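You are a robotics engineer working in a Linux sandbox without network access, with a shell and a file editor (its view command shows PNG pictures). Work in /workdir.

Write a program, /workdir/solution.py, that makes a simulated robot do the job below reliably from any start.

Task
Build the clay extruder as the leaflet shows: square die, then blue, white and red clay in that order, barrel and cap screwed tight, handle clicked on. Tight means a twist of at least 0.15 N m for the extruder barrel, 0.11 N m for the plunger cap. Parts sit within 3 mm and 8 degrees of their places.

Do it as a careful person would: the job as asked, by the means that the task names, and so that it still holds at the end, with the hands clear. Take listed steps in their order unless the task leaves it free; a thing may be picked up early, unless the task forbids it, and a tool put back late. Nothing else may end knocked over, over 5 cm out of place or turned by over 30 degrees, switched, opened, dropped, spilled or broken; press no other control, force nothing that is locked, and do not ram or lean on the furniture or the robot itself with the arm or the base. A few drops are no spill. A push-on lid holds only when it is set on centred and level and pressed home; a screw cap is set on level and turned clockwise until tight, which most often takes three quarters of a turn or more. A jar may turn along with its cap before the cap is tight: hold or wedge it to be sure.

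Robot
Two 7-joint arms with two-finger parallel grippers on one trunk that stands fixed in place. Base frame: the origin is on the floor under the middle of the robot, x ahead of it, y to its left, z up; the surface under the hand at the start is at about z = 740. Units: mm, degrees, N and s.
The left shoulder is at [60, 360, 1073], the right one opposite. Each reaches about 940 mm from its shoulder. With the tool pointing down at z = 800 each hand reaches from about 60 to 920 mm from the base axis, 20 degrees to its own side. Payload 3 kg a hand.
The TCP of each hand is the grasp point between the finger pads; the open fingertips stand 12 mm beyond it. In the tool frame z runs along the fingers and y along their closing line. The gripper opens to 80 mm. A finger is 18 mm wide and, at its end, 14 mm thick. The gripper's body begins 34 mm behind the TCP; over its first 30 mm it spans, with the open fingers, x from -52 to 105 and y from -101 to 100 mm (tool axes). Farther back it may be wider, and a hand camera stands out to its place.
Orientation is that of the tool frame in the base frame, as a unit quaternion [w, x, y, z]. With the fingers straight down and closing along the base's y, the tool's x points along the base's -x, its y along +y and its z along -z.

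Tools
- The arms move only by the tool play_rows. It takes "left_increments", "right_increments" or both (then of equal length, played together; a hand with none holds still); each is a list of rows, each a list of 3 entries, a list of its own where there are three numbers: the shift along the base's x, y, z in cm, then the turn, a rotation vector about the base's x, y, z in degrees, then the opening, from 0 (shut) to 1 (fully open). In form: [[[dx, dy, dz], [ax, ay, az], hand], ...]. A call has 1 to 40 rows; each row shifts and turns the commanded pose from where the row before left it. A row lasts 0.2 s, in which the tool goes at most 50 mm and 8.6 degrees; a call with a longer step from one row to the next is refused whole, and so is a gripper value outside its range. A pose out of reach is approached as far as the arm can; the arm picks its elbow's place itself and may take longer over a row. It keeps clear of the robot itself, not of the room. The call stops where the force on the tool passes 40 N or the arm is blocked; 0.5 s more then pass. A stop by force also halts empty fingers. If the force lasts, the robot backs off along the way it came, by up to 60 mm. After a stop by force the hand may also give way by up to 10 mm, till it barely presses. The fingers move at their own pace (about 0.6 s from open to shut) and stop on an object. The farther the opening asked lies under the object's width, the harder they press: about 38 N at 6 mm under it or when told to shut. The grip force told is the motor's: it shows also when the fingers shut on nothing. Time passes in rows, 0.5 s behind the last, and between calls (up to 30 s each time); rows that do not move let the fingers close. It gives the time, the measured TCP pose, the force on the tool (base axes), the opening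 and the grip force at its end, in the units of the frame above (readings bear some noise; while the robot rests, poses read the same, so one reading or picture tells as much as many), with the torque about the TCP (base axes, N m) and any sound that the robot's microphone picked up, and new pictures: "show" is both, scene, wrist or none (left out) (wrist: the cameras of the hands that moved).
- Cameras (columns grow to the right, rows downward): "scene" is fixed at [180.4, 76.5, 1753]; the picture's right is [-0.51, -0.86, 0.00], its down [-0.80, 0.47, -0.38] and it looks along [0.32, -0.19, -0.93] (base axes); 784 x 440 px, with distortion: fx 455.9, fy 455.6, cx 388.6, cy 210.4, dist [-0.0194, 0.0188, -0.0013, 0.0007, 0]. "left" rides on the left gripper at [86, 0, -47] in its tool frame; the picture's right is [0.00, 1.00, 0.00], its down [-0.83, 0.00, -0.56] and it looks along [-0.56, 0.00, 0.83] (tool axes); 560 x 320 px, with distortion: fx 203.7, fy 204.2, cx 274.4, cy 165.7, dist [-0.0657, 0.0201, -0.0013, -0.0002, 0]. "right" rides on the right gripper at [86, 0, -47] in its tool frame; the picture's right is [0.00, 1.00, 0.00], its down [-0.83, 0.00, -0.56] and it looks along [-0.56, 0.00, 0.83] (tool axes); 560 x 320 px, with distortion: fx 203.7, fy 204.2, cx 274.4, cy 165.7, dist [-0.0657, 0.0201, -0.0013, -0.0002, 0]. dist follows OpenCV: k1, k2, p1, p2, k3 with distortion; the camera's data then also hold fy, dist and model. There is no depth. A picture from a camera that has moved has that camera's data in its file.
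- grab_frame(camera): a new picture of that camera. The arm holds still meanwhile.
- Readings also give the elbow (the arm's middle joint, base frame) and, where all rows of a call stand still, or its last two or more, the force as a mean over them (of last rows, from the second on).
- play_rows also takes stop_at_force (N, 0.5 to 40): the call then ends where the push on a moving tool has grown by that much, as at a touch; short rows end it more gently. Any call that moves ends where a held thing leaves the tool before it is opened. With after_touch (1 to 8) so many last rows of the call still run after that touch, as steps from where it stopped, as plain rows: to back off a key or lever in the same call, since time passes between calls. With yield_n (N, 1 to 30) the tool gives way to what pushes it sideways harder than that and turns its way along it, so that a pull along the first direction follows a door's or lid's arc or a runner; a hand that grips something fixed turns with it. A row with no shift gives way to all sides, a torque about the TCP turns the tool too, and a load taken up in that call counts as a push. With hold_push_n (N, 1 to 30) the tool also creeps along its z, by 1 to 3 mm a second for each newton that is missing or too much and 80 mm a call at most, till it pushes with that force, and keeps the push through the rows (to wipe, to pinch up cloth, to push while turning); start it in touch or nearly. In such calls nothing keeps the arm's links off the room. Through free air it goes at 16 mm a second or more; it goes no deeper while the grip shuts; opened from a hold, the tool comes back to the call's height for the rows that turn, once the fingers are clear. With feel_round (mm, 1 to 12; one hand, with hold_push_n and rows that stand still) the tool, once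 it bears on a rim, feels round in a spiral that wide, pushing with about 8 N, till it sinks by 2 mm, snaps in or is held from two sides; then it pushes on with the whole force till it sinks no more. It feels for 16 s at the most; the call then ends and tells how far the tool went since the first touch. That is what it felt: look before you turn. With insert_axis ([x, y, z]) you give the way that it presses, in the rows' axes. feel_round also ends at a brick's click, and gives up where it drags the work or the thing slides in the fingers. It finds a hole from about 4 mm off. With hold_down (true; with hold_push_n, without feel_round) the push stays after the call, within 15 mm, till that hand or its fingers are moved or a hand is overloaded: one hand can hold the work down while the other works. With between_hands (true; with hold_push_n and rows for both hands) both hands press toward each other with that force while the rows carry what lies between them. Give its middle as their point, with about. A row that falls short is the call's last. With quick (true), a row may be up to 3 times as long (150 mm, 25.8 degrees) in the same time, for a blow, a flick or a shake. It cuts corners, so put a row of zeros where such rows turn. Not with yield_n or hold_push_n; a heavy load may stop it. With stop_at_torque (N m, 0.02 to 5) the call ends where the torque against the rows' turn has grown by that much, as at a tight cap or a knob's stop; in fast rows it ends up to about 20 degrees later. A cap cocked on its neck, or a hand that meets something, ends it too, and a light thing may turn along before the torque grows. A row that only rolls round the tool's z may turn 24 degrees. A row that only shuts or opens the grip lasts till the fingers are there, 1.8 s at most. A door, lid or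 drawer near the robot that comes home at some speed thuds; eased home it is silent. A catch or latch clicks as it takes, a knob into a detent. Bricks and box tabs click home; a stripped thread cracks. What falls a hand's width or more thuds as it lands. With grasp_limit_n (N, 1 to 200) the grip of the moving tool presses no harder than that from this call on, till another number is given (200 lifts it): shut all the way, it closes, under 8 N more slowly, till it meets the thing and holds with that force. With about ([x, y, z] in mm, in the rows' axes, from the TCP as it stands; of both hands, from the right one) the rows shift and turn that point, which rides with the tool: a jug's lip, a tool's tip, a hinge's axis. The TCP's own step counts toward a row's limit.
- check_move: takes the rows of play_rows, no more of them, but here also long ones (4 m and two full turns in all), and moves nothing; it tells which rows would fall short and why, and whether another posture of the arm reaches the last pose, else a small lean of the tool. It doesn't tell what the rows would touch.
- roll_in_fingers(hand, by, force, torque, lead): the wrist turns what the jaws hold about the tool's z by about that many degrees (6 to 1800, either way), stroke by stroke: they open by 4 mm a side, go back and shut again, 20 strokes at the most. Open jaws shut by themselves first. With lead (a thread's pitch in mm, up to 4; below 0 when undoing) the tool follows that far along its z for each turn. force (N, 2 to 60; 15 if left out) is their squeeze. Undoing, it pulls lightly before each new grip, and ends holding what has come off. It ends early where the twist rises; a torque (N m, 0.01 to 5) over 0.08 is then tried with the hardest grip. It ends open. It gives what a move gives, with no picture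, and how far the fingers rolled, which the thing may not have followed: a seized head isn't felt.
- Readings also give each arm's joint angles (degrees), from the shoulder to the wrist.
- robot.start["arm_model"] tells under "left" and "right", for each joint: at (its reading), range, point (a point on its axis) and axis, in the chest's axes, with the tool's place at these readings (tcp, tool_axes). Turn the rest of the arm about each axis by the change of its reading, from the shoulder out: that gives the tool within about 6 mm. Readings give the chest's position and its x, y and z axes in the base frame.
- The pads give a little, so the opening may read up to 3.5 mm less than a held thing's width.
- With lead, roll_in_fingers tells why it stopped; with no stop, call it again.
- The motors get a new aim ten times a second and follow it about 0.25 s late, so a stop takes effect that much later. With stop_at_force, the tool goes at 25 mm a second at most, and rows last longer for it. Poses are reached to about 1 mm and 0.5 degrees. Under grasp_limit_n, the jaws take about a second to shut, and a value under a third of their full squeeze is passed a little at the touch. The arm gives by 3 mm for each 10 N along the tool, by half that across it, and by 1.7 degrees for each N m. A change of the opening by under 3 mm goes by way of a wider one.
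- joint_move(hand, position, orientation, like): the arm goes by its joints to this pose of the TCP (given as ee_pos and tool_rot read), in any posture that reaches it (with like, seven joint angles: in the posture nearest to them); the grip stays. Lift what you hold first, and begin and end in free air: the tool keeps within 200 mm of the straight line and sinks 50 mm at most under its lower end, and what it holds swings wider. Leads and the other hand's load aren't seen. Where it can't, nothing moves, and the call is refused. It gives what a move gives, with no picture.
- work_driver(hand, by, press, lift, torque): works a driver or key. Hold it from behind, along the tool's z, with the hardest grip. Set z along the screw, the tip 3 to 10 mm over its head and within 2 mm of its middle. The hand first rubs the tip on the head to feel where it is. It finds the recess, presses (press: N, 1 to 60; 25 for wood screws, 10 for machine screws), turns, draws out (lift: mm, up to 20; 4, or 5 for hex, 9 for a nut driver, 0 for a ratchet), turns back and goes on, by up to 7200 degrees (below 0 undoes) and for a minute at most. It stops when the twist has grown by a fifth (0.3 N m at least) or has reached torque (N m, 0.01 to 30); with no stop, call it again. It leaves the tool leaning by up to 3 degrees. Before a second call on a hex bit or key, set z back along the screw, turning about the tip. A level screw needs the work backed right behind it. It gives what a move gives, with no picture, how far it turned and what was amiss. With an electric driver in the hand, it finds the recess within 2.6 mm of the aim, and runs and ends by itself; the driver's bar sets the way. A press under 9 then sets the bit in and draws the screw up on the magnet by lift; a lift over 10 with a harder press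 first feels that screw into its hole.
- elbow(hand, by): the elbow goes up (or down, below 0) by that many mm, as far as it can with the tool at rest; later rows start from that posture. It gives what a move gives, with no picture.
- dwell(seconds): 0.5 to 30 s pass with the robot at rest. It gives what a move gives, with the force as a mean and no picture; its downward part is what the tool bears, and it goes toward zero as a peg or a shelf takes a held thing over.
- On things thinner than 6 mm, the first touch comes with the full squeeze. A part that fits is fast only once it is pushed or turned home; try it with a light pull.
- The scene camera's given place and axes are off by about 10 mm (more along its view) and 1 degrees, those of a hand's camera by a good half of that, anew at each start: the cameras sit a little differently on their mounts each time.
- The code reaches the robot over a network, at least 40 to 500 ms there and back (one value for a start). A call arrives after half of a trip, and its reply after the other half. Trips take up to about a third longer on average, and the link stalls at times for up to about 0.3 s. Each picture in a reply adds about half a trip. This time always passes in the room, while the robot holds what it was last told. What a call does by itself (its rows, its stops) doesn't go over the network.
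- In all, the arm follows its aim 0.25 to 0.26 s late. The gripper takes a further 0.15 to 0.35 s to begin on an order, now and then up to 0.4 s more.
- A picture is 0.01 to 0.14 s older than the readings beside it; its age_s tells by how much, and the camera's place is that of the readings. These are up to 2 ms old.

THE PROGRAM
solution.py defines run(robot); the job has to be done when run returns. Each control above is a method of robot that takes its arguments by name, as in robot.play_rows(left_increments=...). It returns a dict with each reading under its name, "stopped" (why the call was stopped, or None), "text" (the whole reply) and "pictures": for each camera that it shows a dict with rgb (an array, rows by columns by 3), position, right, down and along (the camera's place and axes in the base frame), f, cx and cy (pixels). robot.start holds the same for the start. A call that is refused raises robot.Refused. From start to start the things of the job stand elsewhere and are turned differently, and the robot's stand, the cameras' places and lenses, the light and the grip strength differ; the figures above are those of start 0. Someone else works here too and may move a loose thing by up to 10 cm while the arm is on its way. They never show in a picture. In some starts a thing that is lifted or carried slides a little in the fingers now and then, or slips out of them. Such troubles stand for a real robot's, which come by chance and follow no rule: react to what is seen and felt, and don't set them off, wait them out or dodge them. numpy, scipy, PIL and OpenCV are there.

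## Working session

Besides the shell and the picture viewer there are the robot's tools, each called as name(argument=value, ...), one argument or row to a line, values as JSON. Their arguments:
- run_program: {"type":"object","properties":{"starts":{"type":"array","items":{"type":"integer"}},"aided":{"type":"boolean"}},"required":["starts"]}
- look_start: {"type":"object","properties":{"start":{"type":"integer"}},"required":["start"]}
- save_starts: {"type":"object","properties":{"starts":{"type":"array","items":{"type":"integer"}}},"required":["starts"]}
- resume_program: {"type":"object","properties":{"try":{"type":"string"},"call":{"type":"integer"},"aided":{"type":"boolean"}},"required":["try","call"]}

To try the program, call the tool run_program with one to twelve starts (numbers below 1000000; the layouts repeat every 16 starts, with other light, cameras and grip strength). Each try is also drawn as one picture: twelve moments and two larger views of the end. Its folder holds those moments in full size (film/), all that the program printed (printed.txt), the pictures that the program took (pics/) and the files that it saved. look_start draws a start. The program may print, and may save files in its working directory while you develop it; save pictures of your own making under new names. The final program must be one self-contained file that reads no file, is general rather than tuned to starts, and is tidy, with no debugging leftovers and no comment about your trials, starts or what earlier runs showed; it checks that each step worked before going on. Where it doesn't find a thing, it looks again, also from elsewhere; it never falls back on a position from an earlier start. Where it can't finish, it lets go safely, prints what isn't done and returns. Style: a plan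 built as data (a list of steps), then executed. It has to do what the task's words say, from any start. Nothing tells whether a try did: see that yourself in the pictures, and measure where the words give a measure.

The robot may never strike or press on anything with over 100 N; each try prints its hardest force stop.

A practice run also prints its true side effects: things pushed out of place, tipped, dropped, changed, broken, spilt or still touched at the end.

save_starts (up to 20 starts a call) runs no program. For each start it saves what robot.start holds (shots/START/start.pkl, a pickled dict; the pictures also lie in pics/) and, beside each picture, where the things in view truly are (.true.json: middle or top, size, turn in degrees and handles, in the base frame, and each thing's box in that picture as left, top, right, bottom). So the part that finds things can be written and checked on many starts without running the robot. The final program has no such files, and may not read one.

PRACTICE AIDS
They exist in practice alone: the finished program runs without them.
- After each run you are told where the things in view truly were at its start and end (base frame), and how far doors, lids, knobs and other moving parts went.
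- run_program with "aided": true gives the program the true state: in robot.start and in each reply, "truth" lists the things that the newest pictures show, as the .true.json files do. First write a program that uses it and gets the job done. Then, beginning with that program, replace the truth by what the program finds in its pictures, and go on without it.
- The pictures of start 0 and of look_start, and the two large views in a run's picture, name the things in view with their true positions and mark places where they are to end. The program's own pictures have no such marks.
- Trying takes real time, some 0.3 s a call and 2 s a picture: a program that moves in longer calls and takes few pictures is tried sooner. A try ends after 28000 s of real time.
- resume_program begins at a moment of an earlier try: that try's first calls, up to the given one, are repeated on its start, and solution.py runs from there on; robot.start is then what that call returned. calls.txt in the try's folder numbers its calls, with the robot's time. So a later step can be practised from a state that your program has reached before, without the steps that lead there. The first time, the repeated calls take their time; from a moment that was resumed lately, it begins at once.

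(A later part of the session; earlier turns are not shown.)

```bash
cd /workdir && sed -n 420,860p solution.py
```

```text
    profile = sample(view.lab, pixels[:, None] + steps[:, None] * normals[:, None])
    slope = norm((profile[:, 4:] - profile[:, :-4]) * (1, 1.5, 1.5), axis=2)
    steps = steps[2:-2]
    peaks = (slope[:, 1:-1] >= slope[:, :-2]) & (slope[:, 1:-1] > slope[:, 2:])
    best = (peaks * slope[:, 1:-1] * np.exp(-0.5 * (steps[1:-1] / reach) ** 2)).argmax(1) + 1
    rows = np.arange(len(best))
    before, at, after = (slope[rows, best + k] for k in (-1, 0, 1))
    offset = steps[best] + 0.125 * np.clip((before - after) / (before - 2 * at + after - 1e-9), -1, 1)
    return offset, peaks[rows, best - 1] * ramp(at, 1.5, 4.0)


def fit_edges(pieces, views, model, start, spread, reaches, blockers=(), usual=None):
    """Adjusts numbers till a thing's edges lie on those in the pictures.

    model(numbers, view) gives the thing's pose and the camera's fix; spread tells how far each
    number may stray from its usual value, or else from its start.
    Gives the numbers and, view by view, which edge points fit.
    """
    numbers = np.array(start, float)
    usual = numbers if usual is None else usual

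    def measure(reach):
        measured = []
        for view in views:
            place, fix = model(numbers, view)
            points, normals, _ = outline(pieces, place, view, blockers)
            if len(points) > 5:
                pixels = view.project(apply(place, points), fix)
                offset, weight = nearest_edges(view, pixels, normals, reach)
                measured.append((view, points, normals, (pixels * normals).sum(1) + offset, weight, offset))
        return measured

    def errors(values):
        result = [0.3 * (values - usual) / spread]
        for view, points, normals, targets, weight, _ in edges:
            place, fix = model(values, view)
            error = (view.project(apply(place, points), fix) * normals).sum(1) - targets
            result.append(weight * soft * np.sign(error) * np.sqrt(np.log1p((error / soft) ** 2)))
        return np.concatenate(result)

    for reach in reaches:
        edges, soft = measure(reach), reach / 3
        numbers = least_squares(errors, numbers, x_scale=spread, max_nfev=12).x
    return numbers, {view: weight * ramp(abs(offset), 1.0, 0.5) for view, *_, weight, offset in measure(1.5)}


# ---------------------------------------------------------------------------- finding things

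TABLE_CHART = ((230, -680), (1150, 560))
TABLE_GUESS = 740.0
SWEEP_HEIGHT = 1045.0
UNKNOWN_HEIGHT = 45.0  # allowed for whatever lies on the table and is not recognised
GLIMPSED, SEEN, CLEAR = 0.4, 0.5, 0.7  # grades of agreement between a part's pose and pictures
BORE_TONES = {DIE: (0.0, -0.1, -0.1), BLUE: (-1.2, -0.35, 0.7), WHITE: (-0.5, -0.15, 0.28), RED: (-0.8, 0.4, 0.33)}


def level(xs, ys, height, pitch=4):
    return np.array(list(product(np.arange(xs[0], xs[1] + 0.1, pitch), np.arange(ys[0], ys[1] + 0.1, pitch), [height])))


def sight_stand(view, stand):
    """Points on the stand's edges, and their pixels as shifted and scaled to lie best on edges in the picture."""
    points, normals, _ = (column[::3] for column in outline(PLATE_AND_RIM, stand, view, [(STAND_BODY, stand)]))
    if len(points) < 35:
        return np.zeros((0, 3)), np.zeros((0, 2))
    pixels, shifts = view.project(apply(stand, points)), level((-25, 25), (-25, 25), 0, 1)[:, None, :2]
    tries = np.vstack([pixels + growth * (pixels - pixels.mean(0)) + shifts for growth in np.arange(-4, 5) * 0.02])
    outer, inner = (sample(view.lab, tries + side * normals) for side in (1.2, -1.2))
    return points, tries[np.minimum(norm(outer - inner, axis=2), 25).mean(1).argmax()]


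def fit_stand(views, stand, fixes):
    """Fits the stand and the fixes of the cameras to its edges. Gives its pose and how well each view fits."""
    slots = {id(fix): slice(4 + 9 * k, 13 + 9 * k) for k, fix in enumerate(fixes)}
    usual = np.r_[stand[:2, 3], TABLE_GUESS, bearing(stand[:, 0]), np.zeros(9 * len(fixes))]
    spread = np.r_[20, 20, 0.1, 10, [6, 6, 10, 0.5, 0.5, 0.5, 0.3, 0.3, 0.3] * len(fixes)]

    def model(numbers, view):
        return pose(numbers[:3], numbers[3] * Z), numbers[slots[id(view.fix)]]

    def errors(numbers):
        result = [(numbers - usual) / spread]
        for view, (points, pixels) in sightings.items():
            place, fix = model(numbers, view)
            misses = view.project(apply(place, points[::4]), fix) - pixels[::4]
            result.append((misses / np.sqrt(1 + norm(misses, axis=1, keepdims=True))).ravel())
        return np.concatenate(result)

    for _ in range(2):
        sightings = {view: sight_stand(view, stand) for view in views}
        numbers = least_squares(errors, usual, x_scale=spread).x
        numbers, fits = fit_edges(PLATE_AND_RIM, views, model, numbers, spread, (3, 2, 1.5, 1.5),
                                  [(STAND_BODY, stand)], usual)
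        stand = pose(numbers[:3], numbers[3] * Z)
        for fix in fixes:
            fix[:] = numbers[slots[id(fix)]]
    return stand, {view: fit.mean() for view, fit in fits.items()}


def spot_stand(views, table):
    """The stand's rough pose: a dark square plate on the wood, with a post on the far side of its cup."""
    plate, around = level((-40, 50), (-45, 45), table + 4, 5), level((-55, 65), (-60, 60), table + 4, 5)
    around = around[(abs(around[:, :2] - (5, 0)) > 54).any(1)]
    template = [('dark', 1, plate), ('wood', -0.5, plate), ('wood', 0.5, around), ('dark', -0.5, around)]
    score, x, y, yaw = matches(views, Chart(*TABLE_CHART, 3), template, np.arange(-42, 43, 3), 1)[0]
    return pose((x, y, table), yaw * Z), score


def spot_wall(views, stand):
    """The y at which the wood ends on the right."""
    chart = Chart((stand[0, 3] - 200, -760), (stand[0, 3] + 150, -480), 2)
    warmth = chart.layer(views, [view.tones @ np.float32([0.3, 1, -1]) for view in views], stand[2, 3])[0]
    profile = np.median(warmth, axis=1)
    return chart.point(0, np.argmax(profile[6:] - profile[:-6]) + 3)[1]


def spot_leaflets(views, table):
    """Poses of the leaflets' lower edges; each is a sheet of 420 by 300 mm that leans back."""
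    template = [('paper', 0.25, level((0.58 * up,) * 2, (-200, 200), table + up, 5)) for up in (15, 60, 130, 220)]
    template += [('wood', 0.5, level((-20, -8), (-210, 210), table, 4)),
                 ('wood', 0.25, np.vstack([level((0, 20), (s * 226 - 6, s * 226 + 6), table) for s in (-1, 1)]))]
    found = matches(views, Chart(*TABLE_CHART, 4), template, np.arange(-40, 41, 2), 3, 330)
    return [fit_leaflet(views, pose((x, y, table), yaw * Z)) for score, x, y, yaw in found if score > 1.3]


def fit_leaflet(views, guess):
    def model(numbers, view):
        return nudged(guess, (*numbers[:2], 0), numbers[2] * Z), view.fix
    fits = [fit_edges(LEAFLET, views, model, (0, 0, yaw), np.array([20, 20, 10]), (8, 4, 2)) for yaw in (-6, 0, 6)]
    numbers, _ = max(fits, key=lambda fit: np.concatenate([[0], *fit[1].values()]).mean())
    return model(numbers, views[0])[0]


def spot_tile(views, table):
    """The pose of the grey tile, in a list that is empty if there is none."""
    around = level((-48, 48), (-106, 106), table + 6)
    template = [('steel', 1, level((-34, 34), (-92, 92), table + 6)),
                ('wood', 1, around[(abs(around[:, :2]) > (41, 99)).any(1)])]
    found = matches(views, Chart(*TABLE_CHART, 3), template, np.arange(-90, 90, 2), 1)
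    return [pose((x, y, table), yaw * Z) for score, x, y, yaw in found if score > 1.5]


def part_template(part, place):
    """Level slices through a part: its colours within, and the lack of them all round."""
    corners = apply(place, part.corners)
    low, high, template = corners[:, 2].min(), corners[:, 2].max(), []
    reach = norm(corners[:, :2], axis=1).max() + 10
    for height in np.arange(low + min(17, 0.9 * (high - low)) if tilt(place) < 45 else low + 13, high, 28):
        points = level((-reach, reach), (-reach, reach), height, 2)
        for colour in {piece.colour for piece in part.solid}:
            within = np.any([p.holds(apply(inv(place), points)) for p in part.solid if p.colour == colour], 0)
            if within.sum() > 4:
                gap = cKDTree(points[within]).query(points)[0]
                template += [(colour, 1, points[within]), (colour, -1, points[(gap > 5) & (gap < 10)])]
    return [(colour, 2 * weight / len(template), points) for colour, weight, points in template]


def spot_part(part, views, chart, table, count):
    """Poses in which the part may be resting, going by its colours."""
    found = []
    for stance, period in part.stances:
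        stance = raised(stance, table)
        yaws = np.arange(0, period, 10) if period else [0]
        found += [(score, pose((x, y, 0), yaw * Z) @ stance)
                  for score, x, y, yaw in matches(views, chart, part_template(part, stance), yaws, count)]
    best = max(score for score, _ in found)
    return [place for score, place in found if score > max(0.4 * best, 0.08)]


def nearest_views(views, point, count=6):
    showing = [view for view in views
               if view.inside(pixel := view.project(point), 12) and sample(view.free, pixel) > 0.5]
    return sorted(showing, key=lambda view: norm(view.eye - point))[:count]


def in_sight(part, view, place, blockers):
    """Whether the blockers leave most of the part's outline free."""
    return len(outline(part.pieces, place, view, blockers)[0]) > len(outline(part.pieces, place, view)[0]) / 2


def agreement(part, views, place, blockers=(), shaded=False):
    """From 0 to 1, how well the part's edges and, unless it is shaded, its colours show at that pose."""
    scores = []
    for view in views:
        points, normals, numbers = outline(part.pieces, place, view, blockers)
        if len(points) >= 10:
            pixels = view.project(apply(place, points))
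            offset, weight = nearest_edges(view, pixels, normals, 2)
            tones = sample(view.tones, pixels - 2 * normals).T
            colour = np.mean([COLOURS[piece.colour](*tones[:, numbers == k]).mean()
                              for k, piece in enumerate(part.pieces) if piece.colour and (numbers == k).any()] or [0])
            scores.append((np.mean(weight * ramp(abs(offset), 1.1, 0.5)), colour))
    if not scores:
        return 0.0
    edges, colour = np.mean(scores, 0)
    return edges if shaded else edges * ramp(colour, 0, 0.3)


def fit_part(part, views, place, spread, reaches, blockers=()):
    """The part's pose after a fit of its shift and its turn."""
    def model(numbers, view):
        return nudged(place, numbers[:3], numbers[3:], part.middle), view.fix
    numbers = fit_edges(part.pieces, views, model, np.zeros(6), np.array(spread), reaches, blockers)[0]
    return nudged(place, numbers[:3], numbers[3:], part.middle)


def measure_part(part, views, guess, table, blockers=()):
    """The pose of a resting part near a guess, and how well the views agree with it.

    The part is taken to rest in one of its stances, unless a leaning pose clearly fits better.
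    """
    views = nearest_views(views, apply(guess, part.middle))
    score = partial(agreement, part, views, blockers=blockers)
    free = fit_part(part, views, guess, (5, 5, 5, 10, 10, 10), (4, 2.5, 1.5), blockers)
    lean = min((tilt(stance) for stance, _ in part.stances), key=lambda lean: abs(lean - tilt(free)))
    axis = (spin(bearing(free[:, 2])) @ pose(turn=lean * Y))[:3, 2]
    place = nudged(free, turn=swing(free[:3, 2], axis), pivot=part.middle)
    gaps = table + GROUNDS - apply(place, part.corners)[:, 2].min()
    gap = gaps[abs(gaps).argmin()]
    place = raised(place, gap * (abs(gap) < 3))
    place = max((place @ spin(yaw) for yaw in np.arange(0, part.period or 1, 10)), key=score)
    place = fit_part(part, views, place, (3, 3, 0.05, 0.01, 0.01, 10), (2, 1.5), blockers)
    if abs(lean - tilt(free)) > 8 and score(free) > score(place) + 0.1:
        place = free
    return place, score(place)


def measure_held(part, view, held):
    """The pose of a part in the fingers, between which it may have slid down and turned."""
    pad, down = apply(inv(held), 3 * Z), -view.tool[2, :3]

    def slid(slide, turn, yaw):
        return nudged(held, max(slide, 0) * down, turn * Y, pad) @ spin(yaw)

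    def model(numbers, _):
        return view.tool @ pose(numbers[3] * Y) @ slid(*numbers[:3]), view.fix

    def fitted(slide, turn):
        start, spread = (slide, turn, 0, 0), np.array([2, 2, 5, 0.5])
        numbers = fit_edges(part.pieces, [view], model, start, spread, (3, 2, 1.5))[0]
        return agreement(part, [view], model(numbers, view)[0], shaded=True), numbers[:3]

    def travel(numbers):
        return norm((slid(*numbers) - held)[:3, 3])

    fits = [fitted(0, 0)]
    if fits[0][0] < CLEAR:
        reserve = min(13 - ((apply(held, part.corners) - 3 * Z) @ down).min(), 25)
        fits += [fitted(slide, turn) for slide in np.arange(0, reserve, 3) for turn in (-8, 0, 8)]
    score, numbers = max(fits, key=lambda fit: fit[0] - 0.08 * (travel(fit[1]) > 3))
    if score < SEEN:
        return held
    return slid(*numbers) if travel(numbers) > 3 else slid(0, 0, numbers[2])


def shows_square_hole(view, place):
    """Whether the die's hole is in sight near that pose."""
    def model(numbers, _):
        return nudged(place, (*numbers[:2], 0), numbers[2] * Z), view.fix
    fits = [fit_edges([SQUARE_HOLE], [view], model, (0, 0, yaw), np.array([1, 1, 15]), (3, 2, 1.5))
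            for yaw in (0, 30, 60)]
    best = max(np.concatenate([[0], *edges.values()]).mean() * (norm(numbers[:2]) < 3) for numbers, edges in fits)
    return best > CLEAR


def shade_inside(view, place):
    """The part whose colour comes nearest to what shows at that pose, down the barrel."""
    tone = sample(view.tones, view.project(apply(place, np.vstack([circle(r, 0, 12) for r in (2, 4, 6)])))).mean(0)
    return min(BORE_TONES, key=lambda part: norm((tone - BORE_TONES[part]) * (0.3, 1, 1)))
# ---------------------------------------------------------------------------- moving

FULL_OPENING = 80.0
MAX_LEAN = 55
SCANT = 40  # the cost of a posture with barely any room: a last resort
HAND_POINTS = np.vstack([
    lattice((-19, 19), (-101, 101), (-35, -35), 17), lattice((-27, 27), (-101, 101), (-62, -90), 17),
    lattice((-53, -28), (-20, 20), (-85, -45), 14),                                    # plug
    lattice((74, 92), (-22, 22), (-84, -45), 15), lattice((106, 106), (-22, 22), (-84, -62), 15),    # camera
    lattice((45, 60), (-10, 10), (-80, -58), 15),                                      # its stalk
    lattice((-80, -25), (-75, 75), (-150, -105), 17), circle(48, -100, 18), circle(50, -150, 18),
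    circle(55, -200, 18)])
UPRIGHT = np.array([0, 15, 0, 110, 0, 55, 0.0])
BALL = np.vstack([circle(np.sin(a), -np.cos(a), max(1, int(20 * np.sin(a)))) for a in np.radians([0, 20, 40, 60, 85])])


def finger_points(opening):
    points = np.vstack([lattice((-9, 9), (0, 14), (12, 12), 3.5), lattice((-9, 9), (0, 15), (-6, 3), 5),
                        lattice((-10, 10), (5, 23), (-15, -15), 5), lattice((-11, 11), (8, 30), (-25, -25), 5)])
    points[:, 1] += opening / 2
    return np.vstack([points, points * (1, -1, 1)])


def carried(tools, points):
    return points @ tools[:, :3, :3].transpose(0, 2, 1) + tools[:, None, :3, 3]


def leans(tools):
    return np.degrees(np.arccos(np.clip(-tools[..., 2, 2], -1, 1)))


class Relief:
    """The heights of all that stands on the table, grown by four margins from the scantest to a wide one."""
    chart = Chart(*TABLE_CHART, 2)

    def __init__(self, ground, backdrop, wall, things):
        self.wall = wall
        self.heights = np.full(backdrop.shape, ground, np.float32)
        for pieces, place in things:
            for piece in pieces:
                corners, layer = apply(place, piece.corners), np.zeros_like(self.heights)
                cv2.fillConvexPoly(layer, cv2.convexHull(self.chart.cells(corners)), float(corners[:, 2].max()))
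                np.maximum(self.heights, layer, out=self.heights)
        self.own = self.heights
        everything = np.maximum(self.heights, backdrop)
        self.heights = np.where(backdrop > ground + UNKNOWN_HEIGHT + 1, everything, self.heights)
        self.for_fingers = np.dstack([self.grown(self.heights, margin) + 1.5 for margin in (2, 2, 6, 12)])
        self.for_body = np.dstack([self.grown(everything, margin) + margin / 3.5 for margin in (6, 12, 20, 32)])

    def grown(self, heights, margin):
        size = 2 * int(margin / self.chart.pitch) + 1
        return cv2.dilate(heights, cv2.getStructuringElement(cv2.MORPH_ELLIPSE, (size, size)))

    def room(self, fingers, body, headroom=0.0):
        """For each set of points, how many of the margins it keeps."""
        def above(layers, points):
            return (points[..., 2:] > self.chart.read(layers, points) + headroom).all(1)
        off_the_wall = body[..., 1].min(1)[:, None] > self.wall + np.array([12, 12, 20, 32])
        return (above(self.for_fingers, fingers) & above(self.for_body, body) & off_the_wall).sum(1)


class Linkage:
    """An arm's kinematics, for many postures at once."""

    def __init__(self, start, side):
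        model = start['arm_model'][side]
        chest = np.eye(4)
        chest[:3] = np.c_[np.transpose(start['chest axes']), start['chest position']]
        self.at, self.range = np.array(model['at']), np.array(model['range'])
        self.points, self.axes = apply(chest, model['point']), np.array(model['axis']) @ chest[:3, :3].T
        self.axes /= norm(self.axes, axis=1, keepdims=True)
        self.tool = np.eye(4)
        self.tool[:3] = np.c_[chest[:3, :3] @ np.transpose(model['tool_axes']), apply(chest, model['tcp'])]
        self.screws = np.zeros((7, 4, 4))
        for screw, point, axis in zip(self.screws, self.points, self.axes):
            screw[:3] = np.c_[np.cross(np.eye(3), axis), np.cross(point, axis)]
        self.inward = -np.sign(self.points[0, 1] * self.axes[5, 1])
        self.to_elbow = np.sign((self.points[3] - self.points[5]) @ self.axes[4])

    def frames(self, joints):
        """The tool's poses, and the joints' points and axes."""
        moved, points, axes = np.tile(np.eye(4), (len(joints), 1, 1)), [], []
        for angle, screw, point, axis in zip(np.radians(joints - self.at).T, self.screws, self.points, self.axes):
            points.append(moved[:, :3, :3] @ point + moved[:, :3, 3])
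            axes.append(moved[:, :3, :3] @ axis)
            angle = angle[:, None, None]
            moved = moved @ (np.eye(4) + np.sin(angle) * screw + (1 - np.cos(angle)) * screw @ screw)
        return moved @ self.tool, np.stack(points, 1), np.stack(axes, 1)

    def solve(self, tools, start=UPRIGHT):
        """Joint angles for the poses, with the third one kept: at 0 the elbow is upright. NaN out of reach."""
        joints, used = np.tile(np.array(start, float), (len(tools), 1)), [0, 1, 3, 4, 5]
        for _ in range(16):
            now, points, axes = self.frames(joints)
            miss = np.c_[(tools - now)[:, :3, 3] / 300, (tools - now)[:, :3, 2]]
            rates = np.concatenate([np.cross(axes, now[:, None, :3, 3] - points) / 300,
                                    np.cross(axes, now[:, None, :3, 2])], 2)[:, used]
            step = np.linalg.solve(rates @ rates.transpose(0, 2, 1) + 1e-3 * np.eye(5), rates @ miss[..., None])[..., 0]
            joints[:, used] += np.degrees(step) / np.maximum(1, abs(step).max(1, keepdims=True) / 0.4)
        now, _, axes = self.frames(joints)
        roll = np.arctan2((np.cross(now[:, :3, 0], tools[:, :3, 0]) * axes[:, 6]).sum(1),
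                          (now[:, :3, 0] * tools[:, :3, 0]).sum(1))
        middle = self.range[6].mean()
        joints[:, 6] = middle + wrapped(joints[:, 6] + np.degrees(roll) - middle)
        joints[norm(miss, axis=1) > 0.005] = np.nan
        return joints

    def room(self, joints, relief, opening, headroom=0.0, load=None):
        """For each posture, how many of the relief's margins the arm and its load keep."""
        tools, points, axes = self.frames(joints)
        wrist, inner, forearm = points[:, 5], self.inward * axes[:, 5], self.to_elbow * axes[:, 4]
        balls = [(wrist, 52), (wrist + 80 * inner, 50), (wrist + 80 * inner + 80 * forearm, 45),
                 (wrist + 40 * inner + 160 * forearm, 55), (wrist + 240 * forearm, 60), (points[:, 3], 130)]
        body = [carried(tools, HAND_POINTS)] + [centre[:, None] + radius * BALL for centre, radius in balls]
        if load is not None:
            body.append(carried(tools, load))
        return relief.room(carried(tools, finger_points(opening)), np.concatenate(body, 1), headroom)

    def cramp(self, joints):
        """How near each posture is to the arm's own limits: infinite beyond them."""
        lean = leans(self.frames(joints)[0])
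        # Left of each limit: the joints' ends, the stretched elbow, the arm across the chest,
        # a sideways lean on a straight wrist, and the lean itself.
        spare = np.c_[np.minimum(joints - self.range[:, 0], self.range[:, 1] - joints) - 7, joints[:, 3] - 38,
                      2 * (51 - joints[:, 0]), np.maximum(abs(joints[:, 5]) - 12, 20 - abs(joints[:, 4])),
                      100 - abs(joints[:, 4]), MAX_LEAN - lean]
        return np.where(spare.min(1) > 0, (lean / 20) ** 1.5 + 2 * ramp(spare[:, :-2], 20, 0).sum(1), np.inf)

    def strain(self, joints, relief, opening, headroom=0.0):
        """How awkward each posture is: infinite where it is out of reach or something is in the way."""
        cost = self.cramp(joints)
        fit = cost < np.inf
        cost[fit] += np.array([np.inf, SCANT, 5, 1.5, 0])[self.room(joints[fit], relief, opening, headroom)]
        return cost

    def postures(self, tools, relief, opening, headroom=0.0):
        """For each pose the least awkward posture, with the elbow upright or to a side, and its strain."""
        best, least = np.tile(UPRIGHT, (len(tools), 1)), np.full(len(tools), np.inf)
        open_ones = leans(tools) < MAX_LEAN
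        hands = [carried(tools[open_ones], points) for points in (finger_points(opening), HAND_POINTS)]
        open_ones[open_ones.copy()] = relief.room(*hands, headroom) > 0
        for third in (0, -22, 22):
            chosen = np.flatnonzero(open_ones & (least > 3))
            joints = self.solve(tools[chosen], UPRIGHT + third * np.eye(7)[2])
            cost = self.strain(joints, relief, opening, headroom) + abs(third) / 12
            better = cost < least[chosen]
            best[chosen[better]], least[chosen[better]] = joints[better], cost[better]
        return best, least


class Arm:
    """One arm with its hand and camera. readings is shared between the arms."""

    def __init__(self, robot, side, readings):
        self.robot, self.side, self.readings = robot, side, readings
        self.linkage = Linkage(robot.start, side)
        self.opening = FULL_OPENING
        self.part = self.held = None       # what it holds, and that part's pose in the tool's frame
        self.last_sound = None
        self.fix = np.zeros(9)
        self.mount = inv(self.tool) @ View(robot.start['pictures'][side], self.tool, FULL_OPENING, self.fix).given

    def read(self, name):
        return np.array(self.readings[f'{self.side}_{name}'], float)

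    @property
    def tool(self):
        w, x, y, z = self.read('tool_rot')
        return pose(self.read('ee_pos'), Rotation.from_quat([x, y, z, w]).as_rotvec(degrees=True))

    @property
    def width(self):
```

```bash
cd /workdir && sed -n 860,1280p solution.py
```

```text
    def width(self):
        return float(self.read('grip_width'))

    def picture(self):
        return View(self.robot.grab_frame(camera=self.side)['pictures'][self.side], self.tool, self.width, self.fix)

    def strain(self, tools, relief, opening, headroom=0.0):
        return self.linkage.postures(np.array(tools), relief, opening, headroom)[1]

    def route(self, goal, opening, *reliefs):
        """A way to the goal that is free in all the reliefs; the goal need be so in the first alone.

        Gives how far to rise, the postures to swing through, and how far to sink from the last of them.
        """
        tool, joints = self.tool, self.read('joint angles')
        heights = np.arange(min(tool[2, 3], goal[2, 3]), max(tool[2, 3], goal[2, 3], 1090) + 30, 15)
        rises, sinks = np.maximum(heights - tool[2, 3], 0), np.maximum(heights - goal[2, 3], 0)
        starts = self.linkage.solve(np.array([raised(tool, rise) for rise in rises]), joints)
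        starts[:, 6] = joints[6] + wrapped(starts[:, 6] - joints[6])
        posture = self.linkage.postures(goal[None], reliefs[0], opening)[0][0]
        ends = self.linkage.solve(np.array([raised(goal, sink) for sink in sinks]), posture)
        opening = max(opening, self.width)
        load = lattice((-10, 10), (-opening / 2 - 16, opening / 2 + 16), (-10, 12), 14)  # the fingers and their gap
        if self.part:
            load = np.vstack([load, apply(self.held, self.part.corners[::6])])
        starts_cramped = np.isinf(self.linkage.cramp(joints[None])[0])
        for arch, k in product((0, 10, 25), range(len(heights))):
            corners = [starts[k], (starts[k] + ends[k]) / 2 - arch * np.eye(7)[1], ends[k]]
            if np.isnan(corners).any():
                continue
            way = np.vstack([np.linspace(a, b, int(abs((b - a) * (3, 3, 2, 3, 1, 1, 0.6)).max() / 2.5) + 2)
                             for a, b in zip(corners, corners[1:])])
            cramped = np.isinf(self.linkage.cramp(way))
            if starts_cramped:
                cramped &= ~np.logical_and.accumulate(cramped)
            rooms = [self.linkage.room(way, relief, opening, 10, load) for relief in reliefs]
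            barred = cramped | (np.min(rooms, 0) < 2)
            leaving = np.arange(len(way)) < (len(way) / 4 if rises[k] > 100 else 0)
            if not barred[~(leaving & np.logical_and.accumulate(barred))].any():
                return rises[k], corners[1:] if arch else corners[2:], sinks[k]
        return None

    def call(self, control, **arguments):
        reply = getattr(self.robot, control)(**arguments)
        self.readings.update(reply)
        self.last_sound = reply.get('heard') or self.last_sound
        if self.part and self.width < 4:
            name, self.part = self.part.name, None
            raise Failed(f'the {name} slipped out of the fingers')
        return reply

    def play(self, tools, **options):
        rows = [[((b - a)[:3, 3] / 10).tolist(), turn_between(a, b).tolist(), self.opening / FULL_OPENING]
                for a, b in zip([self.tool, *tools], tools)]
        return self.call('play_rows', **{f'{self.side}_increments': rows}, **options)

    def glide(self, goal, step=10.0, **options):
        """Goes straight to a pose nearby."""
        start = self.tool
        shift, turn = (goal - start)[:3, 3], turn_between(start, goal)
        count = int(max(1, min(40, np.ceil(norm(shift) / step)), np.ceil(norm(turn) / 6)))
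        return self.play([nudged(start, shift * k / count, turn * k / count) for k in range(1, count + 1)], **options)

    def swing(self, joints, tool=None, halvings=3):
        """Goes to a posture by the joints. With a load, a swing that is refused is tried in halves."""
        tool = self.linkage.frames(joints[None])[0][0] if tool is None else tool
        x, y, z, w = Rotation.from_matrix(tool[:3, :3]).as_quat()
        try:
            self.unhindered(self.call('joint_move', hand=self.side, position=tool[:3, 3].tolist(),
                                      orientation=[w, x, y, z], like=joints.tolist()))
        except self.robot.Refused:
            if not (self.part and halvings):
                raise
            self.swing((self.read('joint angles') + joints) / 2, None, halvings - 1)
            self.swing(joints, tool, halvings - 1)

    def unhindered(self, reply):
        if reply['stopped']:
            raise Failed(f"the {self.side} arm was stopped: {reply['stopped']}")

    def follow(self, goal, opening, rise, postures, sink):
        if rise > 2:
            self.unhindered(self.glide(raised(self.tool, rise), 25))
        if opening != self.opening:
            self.set_opening(opening)
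        for joints in postures[:-1]:
            self.swing(joints)
        self.swing(postures[-1], raised(goal, sink))
        if sink > 2:
            self.unhindered(self.glide(goal, 20))
        if norm((goal - self.tool)[:3, 3]) > 8 or norm(turn_between(self.tool, goal)) > 4:
            raise Failed(f'the {self.side} arm fell short')

    def settle(self, goal, tolerance, point=(0, 0, 0)):
        """Trims the pose till that point of the tool is right: the joints stick by about a millimetre."""
        for _ in range(8):
            tool = self.tool
            miss, turn = apply(goal, point) - apply(tool, point), turn_between(tool, goal)
            if norm(miss[:2]) < tolerance and abs(miss[2]) < 2 * tolerance and norm(turn) < 1:
                return
            if self.glide(nudged(tool, 0.8 * miss, 0.7 * turn, point), stop_at_force=8)['stopped']:
                return

    def lower(self, goal, point=(0, 0, 0), touch=4):
        """Takes that point of the tool down in short, corrected steps. Tells whether it met something."""
        idle = self.read('force')[2]
        for _ in range(25):
            tool = self.tool
            miss = apply(goal, point) - apply(tool, point)
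            if miss[2] > -0.6:
                break
            step = nudged(tool, (*0.8 * miss[:2], max(miss[2], -2.5)), 0.5 * turn_between(tool, goal), point)
            if self.glide(step, stop_at_force=touch)['stopped'] or self.read('force')[2] > idle + touch:
                return True
        return False

    def set_opening(self, opening, squeeze=200):
        self.opening = min(opening, FULL_OPENING)
        self.play([self.tool] * 3, grasp_limit_n=squeeze)

    def shut_on(self, part, width, slack=3):
        """Shuts the fingers, and tells whether they stop at that width of the part."""
        self.set_opening(0, part.squeeze)
        return abs(self.width + 1 - width) < slack

    def let_go(self, room=17):
        self.part = None
        self.set_opening(self.width + room)


# ---------------------------------------------------------------------------- the workplace

TALL_PARTS = [BARREL, CAP]
LEEWAY = 100  # how far someone may have moved a loose part


class Workplace:
    """What is known of the table, and the ways to look at it and to move over it."""

    def __init__(self, robot):
        readings = dict(robot.start)
        self.robot, self.arms = robot, [Arm(robot, side, readings) for side in ('right', 'left')]
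        self.table, self.wall = TABLE_GUESS, -525.0
        self.backdrop = np.full(Relief.chart.size[::-1], SWEEP_HEIGHT - 35, np.float32)
        self.stand = self.bare = None
        self.fixtures = {}     # name or mounted part -> (pieces, pose): what is not to be picked up
        self.places = {}       # loose part -> its pose
        self.last_seen = {}    # loose part whose pose isn't known -> a point near which it was
        self.tried = []        # the tool's poses in all grasps so far
        self.last_sway = -0.764

    def sway(self):
        """A number from -1 to 1, at first 0 and then ever another, so that no look repeats an earlier one."""
        self.last_sway = wrapped(self.last_sway + 0.764, 2)
        return self.last_sway

    def things(self, *without):
        things = {**self.fixtures, **{part: (part.pieces, place) for part, place in self.places.items()}}
        return [thing for key, thing in things.items() if key not in without]

    def relief(self, *without, more=()):
        return Relief(self.table, self.backdrop, self.wall, self.things(*without) + list(more))

    def wary_relief(self):
        """Allows for the tall loose parts having been moved since they were seen."""
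        corners = [apply(self.places[part], part.corners) for part in TALL_PARTS if part in self.places]
        return self.relief(more=[([cylinder(LEEWAY + 15, 0, points[:, 2].max())], pose((*points.mean(0)[:2], 0)))
                                 for points in corners])

    def cautious_relief(self):
        """Allows for the tallest of the parts to stand anywhere."""
        return self.relief(more=[([block((-2e3, 2e3), (-2e3, 2e3), (0, 120))], pose(self.table * Z))])

    def map_table(self, views):
        """Maps the bare wood and the wall, and bounds the heights of leaflets and things unknown."""
        chart = Relief.chart
        wood, seen = chart.layer(views, [view.likeness('wood') for view in views], self.table)
        self.bare, self.wall = (wood > 0.6) & (seen > 0.1), spot_wall(views, self.stand)
        known = self.relief().grown(self.relief().own, 24) > self.table
        self.backdrop = np.where((wood > 0.3) | known, self.table, self.table + UNKNOWN_HEIGHT).astype(np.float32)
        grid = np.stack(np.meshgrid(*[np.arange(n) for n in chart.size]), -1) * chart.pitch + chart.low
        for leaflet in spot_leaflets(views, self.table):
            back, side = np.moveaxis((grid - leaflet[:2, 3]) @ leaflet[:2, :2], -1, 0)
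            sheet = np.where((abs(side) < 220) & (back < 200), self.table + np.minimum(1.8 * (back + 6), 275), 0)
            np.maximum(self.backdrop, sheet, out=self.backdrop)

    def go(self, arm, goals, relief, opening=None):
        """Goes to the first of the poses to which there is a free way, the other arm being out of it."""
        for other in self.arms:
            if other is not arm:
                self.park(other)
        self.travel(arm, goals, relief, arm.opening if opening is None else opening)

    def travel(self, arm, goals, relief, opening):
        wary = self.wary_relief()
        for goal in goals:
            if route := arm.route(goal, opening, relief, wary) or arm.route(goal, opening, relief):
                with suppress(self.robot.Refused):
                    return arm.follow(goal, opening, *route)
        raise NoWay(f'no free way for the {arm.side} arm')

    def park(self, arm):
        shoulder = arm.linkage.points[0, 1]
        home = pose((420, 1.07 * shoulder, 1090)) @ facing(-90 * np.sign(shoulder))
        if norm((arm.tool - home)[:3, 3]) > 10:
            self.travel(arm, [home], self.relief(), arm.opening)

    def look(self, arm, target, yaw=0, pitch=0, distance=150, relief=None, unlike=None, overhead=False):
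        """A picture of the target, from the free viewpoint that is nearest to the one wished for.

        With unlike, an earlier view, the new one is from another direction; overhead, from straight above.
        """
        relief = relief or self.wary_relief()
        options = np.array(list(product(np.arange(-180, 180, 20), (-34, -17, 0, 15, 30, 45), (1, 1.2, 1.5, 2, 2.6))))
        tools = np.array([facing(yaw + a, b) for a, b, _ in options])
        cameras = tools @ arm.mount @ pose(arm.fix[:3])
        sights = np.tile(Z, (len(tools), 1)) if overhead else -cameras[:, :3, 2]
        tools[:, :3, 3] = target + sights * distance * options[:, 2:] - cameras[:, :3, 3]
        cost = (arm.strain(tools, relief, FULL_OPENING, 15) / 2 + abs(options[:, 0]) / 40
                + abs(options[:, 1] - pitch) / 12 + 5 * (options[:, 2] - 1))
        lines = target + sights[:, None] * np.linspace(25, distance * options[:, 2], 60).T[..., None]
        cost += 8 * (lines[..., 2] < relief.chart.read(relief.for_fingers[..., 2], lines)).any(1)
        cost[overhead & (options[:, 1] > -10)] = np.inf
        if unlike:
            cost += 6 * ramp(np.degrees(np.arccos(np.clip(sights @ unit(unlike.eye - target), -1, 1))), 40, 15)
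        self.go(arm, [tools[k] for k in np.argsort(cost)[:25] if cost[k] < np.inf], relief, FULL_OPENING)
        return arm.picture()

    def look_twice(self, part, place, pitch):
        """Close pictures of the part at that pose, from two sides."""
        middle, distance = apply(place, part.middle), 135 + part.length / 2
        arm, relief, yaw = self.nearest_arm(middle), self.wary_relief(), 25 * self.sway()
        first = self.look(arm, middle, yaw + 50, pitch, distance, relief)
        return [first, self.look(arm, middle, yaw - 50, pitch, distance, relief, unlike=first)]

    def survey(self):
        """Pictures of the whole table from high over it, from other places than the time before."""
        (right, left), sway = self.arms, self.sway()
        line, relief, views = [(440, -20), (600, -15), (740, 0)], self.relief(), []
        for arm, y, spots in ((right, -340, line), (right, -110, line[::-1]), (left, 140, line[::-1])):
            for x, pitch in spots:
                tools = [pose((x, y + 40 * k, SWEEP_HEIGHT)) @ facing(-25 * k, pitch) for k in (sway, 0)]
                self.go(arm, tools, relief, FULL_OPENING)
                views.append(arm.picture())
        return views

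    def measure_stand(self, views):
        """Finds the stand and, from close pictures of it, where each hand's camera truly sits. Gives those pictures."""
        for arm in self.arms:
            arm.fix[:] = 0
        self.stand, score = spot_stand(views, self.table)
        if score < 0.7:
            raise Failed('the stand is not in sight')
        self.map_table(views)
        relief, cup, close = self.cautious_relief(), apply(self.stand, 50 * Z), []
        for arm in self.arms[::-1]:
            shoulder = arm.linkage.points[0]
            middle = bearing(cup - shoulder) - 45 * np.sign(shoulder[1])
            for yaw, pitch, distance in ((120, 0, 190), (60, -34, 210), (0, 15, 220), (-60, -17, 190), (-120, 0, 190)):
                close.append(self.look(arm, cup, middle + yaw, pitch, distance, relief))
        self.stand, fits = fit_stand(views + close, self.stand, [arm.fix for arm in self.arms])
        if any(np.mean([fits.get(view, 0) for view in close if view.fix is arm.fix]) < 0.75 for arm in self.arms):
            raise Failed('the stand does not show clearly')
        self.fixtures['stand'] = [PLATE] + STAND_BODY, self.stand
        return close

    def spot(self, part, views, around=None, reach=0):
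        """Where the views show the part, the likeliest first: anywhere, or within reach of a point."""
        chart = Chart(*TABLE_CHART, 2) if around is None else Chart(around[:2] - reach, around[:2] + reach, 2)
        found = []
        for guess in spot_part(part, views, chart, self.table, 2 if 0 < reach < 100 else 6):
            middle = apply(guess, part.middle)
            if middle[1] > self.wall and Relief.chart.read(self.backdrop, middle) < self.table + 100:
                found.append(measure_part(part, views, guess, self.table, self.blockers(part)))
        return sorted(found, key=lambda option: -option[1])

    def blockers(self, part):
        """The tall things that may hide a part."""
        return [thing for thing in self.things(part) if thing[0] is not BOARD and thing[0] is not TILE]

    def note(self, part, place):
        """Records a loose part's pose, and from the parts on its pegs the board's."""
        self.fixtures.pop(part, None)
        self.places[part] = place
        if all(pegged in self.places and abs(self.places[pegged][2, 3] - self.table - peg[2]) < 3
               for pegged, peg in BOARD_PEGS.items()):
            span = self.places[BARREL][:3, 3] - self.places[DIE][:3, 3]
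            usual = BOARD_PEGS[BARREL] - BOARD_PEGS[DIE]
            if abs(norm(span) - norm(usual)) < 5:
                board = pose(self.places[BARREL][:3, 3], (bearing(span) - bearing(usual)) * Z)
                self.fixtures['board'] = BOARD, board @ pose(-BOARD_PEGS[BARREL])

    def take_stock(self):
        """Finds the stand and every part."""
        views = self.survey()
        views += self.measure_stand(views)
        self.map_table(views)
        for tile in spot_tile(views, self.table):
            self.fixtures['tile'] = TILE, tile
        for part in PARTS:
            for place, score in self.spot(part, views)[:1]:
                if score > GLIMPSED:
                    self.note(part, place)
        self.map_table(views)
        for part in PARTS:
            if part not in self.places:
                self.locate(part)

    def nearest_arm(self, point):
        return min(self.arms, key=lambda arm: norm(point - arm.linkage.points[0]) + 60 * (arm.side == 'left'))

    def examine(self, part, guess):
        """Measures the part in two close pictures, and two more if in doubt. Gives them, or none if it isn't there."""
        views = []
        for pitch in (-17, 15):
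            self.places[part] = guess
            try:
                views += self.look_twice(part, guess, pitch)
            finally:
                del self.places[part]
            found = [measure_part(part, views, guess, self.table, self.blockers(part))]
            if found[0][1] < CLEAR:
                found += self.spot(part, views, apply(guess, part.middle), 50)
            place, score = max(found, key=lambda option: option[1])
            showing = sum(in_sight(part, view, place, self.blockers(part)) for view in views)
            if score < GLIMPSED and showing or score > CLEAR and showing > 1 and norm((place - guess)[:3, 3]) < 25:
                break
            guess = place
        if score < SEEN:
            return []
        self.note(part, place)
        return views

    def guesses(self, part):
        """Where the part may be: as last seen, then as seen from round that place, then anywhere."""
        if part in self.places:
            self.last_seen[part] = self.places[part][:3, 3]
            yield self.places[part]
        if part in self.last_seen:
            point, relief = np.r_[self.last_seen[part][:2], self.table], self.cautious_relief()
            views = [self.look(self.nearest_arm(point), point, yaw, -17, 290, relief) for yaw in (80, 0, -80)]
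            yield from [place for place, score in self.spot(part, views, point, 220)[:2] if score > GLIMPSED]
        yield from [place for place, score in self.spot(part, self.survey())[:4] if score > GLIMPSED / 2]

    def locate(self, part):
        """Finds the part and measures it. Gives the close pictures of it."""
        for guess in self.guesses(part):
            with suppress(NoWay):
                if views := self.examine(part, guess):
                    return views
        raise Failed(f'the {part.name} is nowhere to be seen')

    def check_neighbours(self, part, views):
        """Finds anew the tall parts near this one that the views don't show where they were."""
        for other in TALL_PARTS:
            place = self.places.get(other)
            if other is not part and place is not None and norm((place - self.places[part])[:2, 3]) < LEEWAY + 130:
                showing, blockers = nearest_views(views, apply(place, other.middle)), self.blockers(other)
                place = fit_part(other, showing, place, (1, 1, 0.2, 0.2, 0.2, 1), (2, 1.5), blockers)
                if agreement(other, showing, place, blockers) < SEEN:
                    self.locate(other)


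# ---------------------------------------------------------------------------- handling parts

AWKWARD = 6  # the cost of a transfer with little room


@dataclass
class Transfer:
    """One way to take a part and to bring it to a goal without a change of grip."""
    cost: float
    arm: Arm
    grip: Grip
    opening: float
    grasp: np.ndarray      # the tool's pose on the part
    held: np.ndarray       # the part's pose in the tool's frame
    goal: np.ndarray


def transfers(work, part, place, goal, at_start, at_goal):
    """The ways to bring a part from a pose to a goal, given the reliefs at both.

    The easiest come first; a grasp like one that has been tried counts as harder.
    """
    if not part.period:
        place = pose(place[:3, 3], swing(Z, place[:3, 2])) @ spin(bearing(place[:, 2]))
    ends = [place, place @ pose(2 * part.middle, 180 * X)][:1 + part.two_ended]
    turns = np.arange(0, 360, part.period or YAW_STEP) if tilt(goal) < 45 else [0, 180][:len(ends)]
    goals = np.array([nudged(goal, turn=turn * Z, pivot=part.middle) for turn in turns])
    found = []
    for grip in part.grips:
        pitches = np.arange(-grip.max_pitch, grip.max_pitch + 1, 7.5)
        options = [(raised(end @ grip.tool(roll, pitch), lift), end, lift) for end, roll, pitch, lift
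                   in product(ends, grip.rolls, pitches, (0, 3, 5) if tilt(place) > 45 else (0,))]
        options = [option for option in options if leans(option[0]) < MAX_LEAN and abs(option[0][2, 1]) < 0.4]
        if not options:
            continue
        grasps, lifts = np.array([option[0] for option in options]), np.array([option[2] for option in options])
        helds = inv(grasps) @ np.array([option[1] for option in options])
        releases = goals[None] @ inv(helds)[:, None]
        _, first, same = np.unique(releases.reshape(-1, 16).round(2) + 0.0, True, True, axis=0)
        releases = releases.reshape(-1, 4, 4)[first]
        twist = np.degrees(np.arccos(np.clip((grasps @ helds)[:, :3, 0] @ goals[:, :3, 0].T, -1, 1)))
        repeats = sum(norm((grasps - tried) * (60, 60, 60, 1), axis=(1, 2)) < 30 for tried in work.tried)
        extra = grip.cost + lifts / 3 + 6 * abs(grasps[:, 2, 1]) + 3 * repeats
        for arm in work.arms:
            openings = np.minimum(grip.width + np.array([24, 14]), FULL_OPENING)
            taking = np.array([arm.strain(grasps, at_start, opening) for opening in openings]) + [[0], [1]]
            giving = np.full(len(releases), np.inf)
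            needed = np.unique(same.reshape(twist.shape)[taking.min(0) < np.inf])
            giving[needed] = np.maximum(*[arm.strain(raised(releases[needed], lift), at_goal, openings[1])
                                          for lift in (12, 45)])
            costs = giving[same].reshape(twist.shape) + twist / 400
            totals = costs.min(1) + taking.min(0) + extra
            found += [Transfer(totals[k], arm, grip, openings[taking[:, k].argmin()], grasps[k], helds[k],
                               goals[costs[k].argmin()]) for k in np.flatnonzero(totals < np.inf)]
    return sorted(found, key=lambda transfer: transfer.cost)


def hover(work, part, ways):
```

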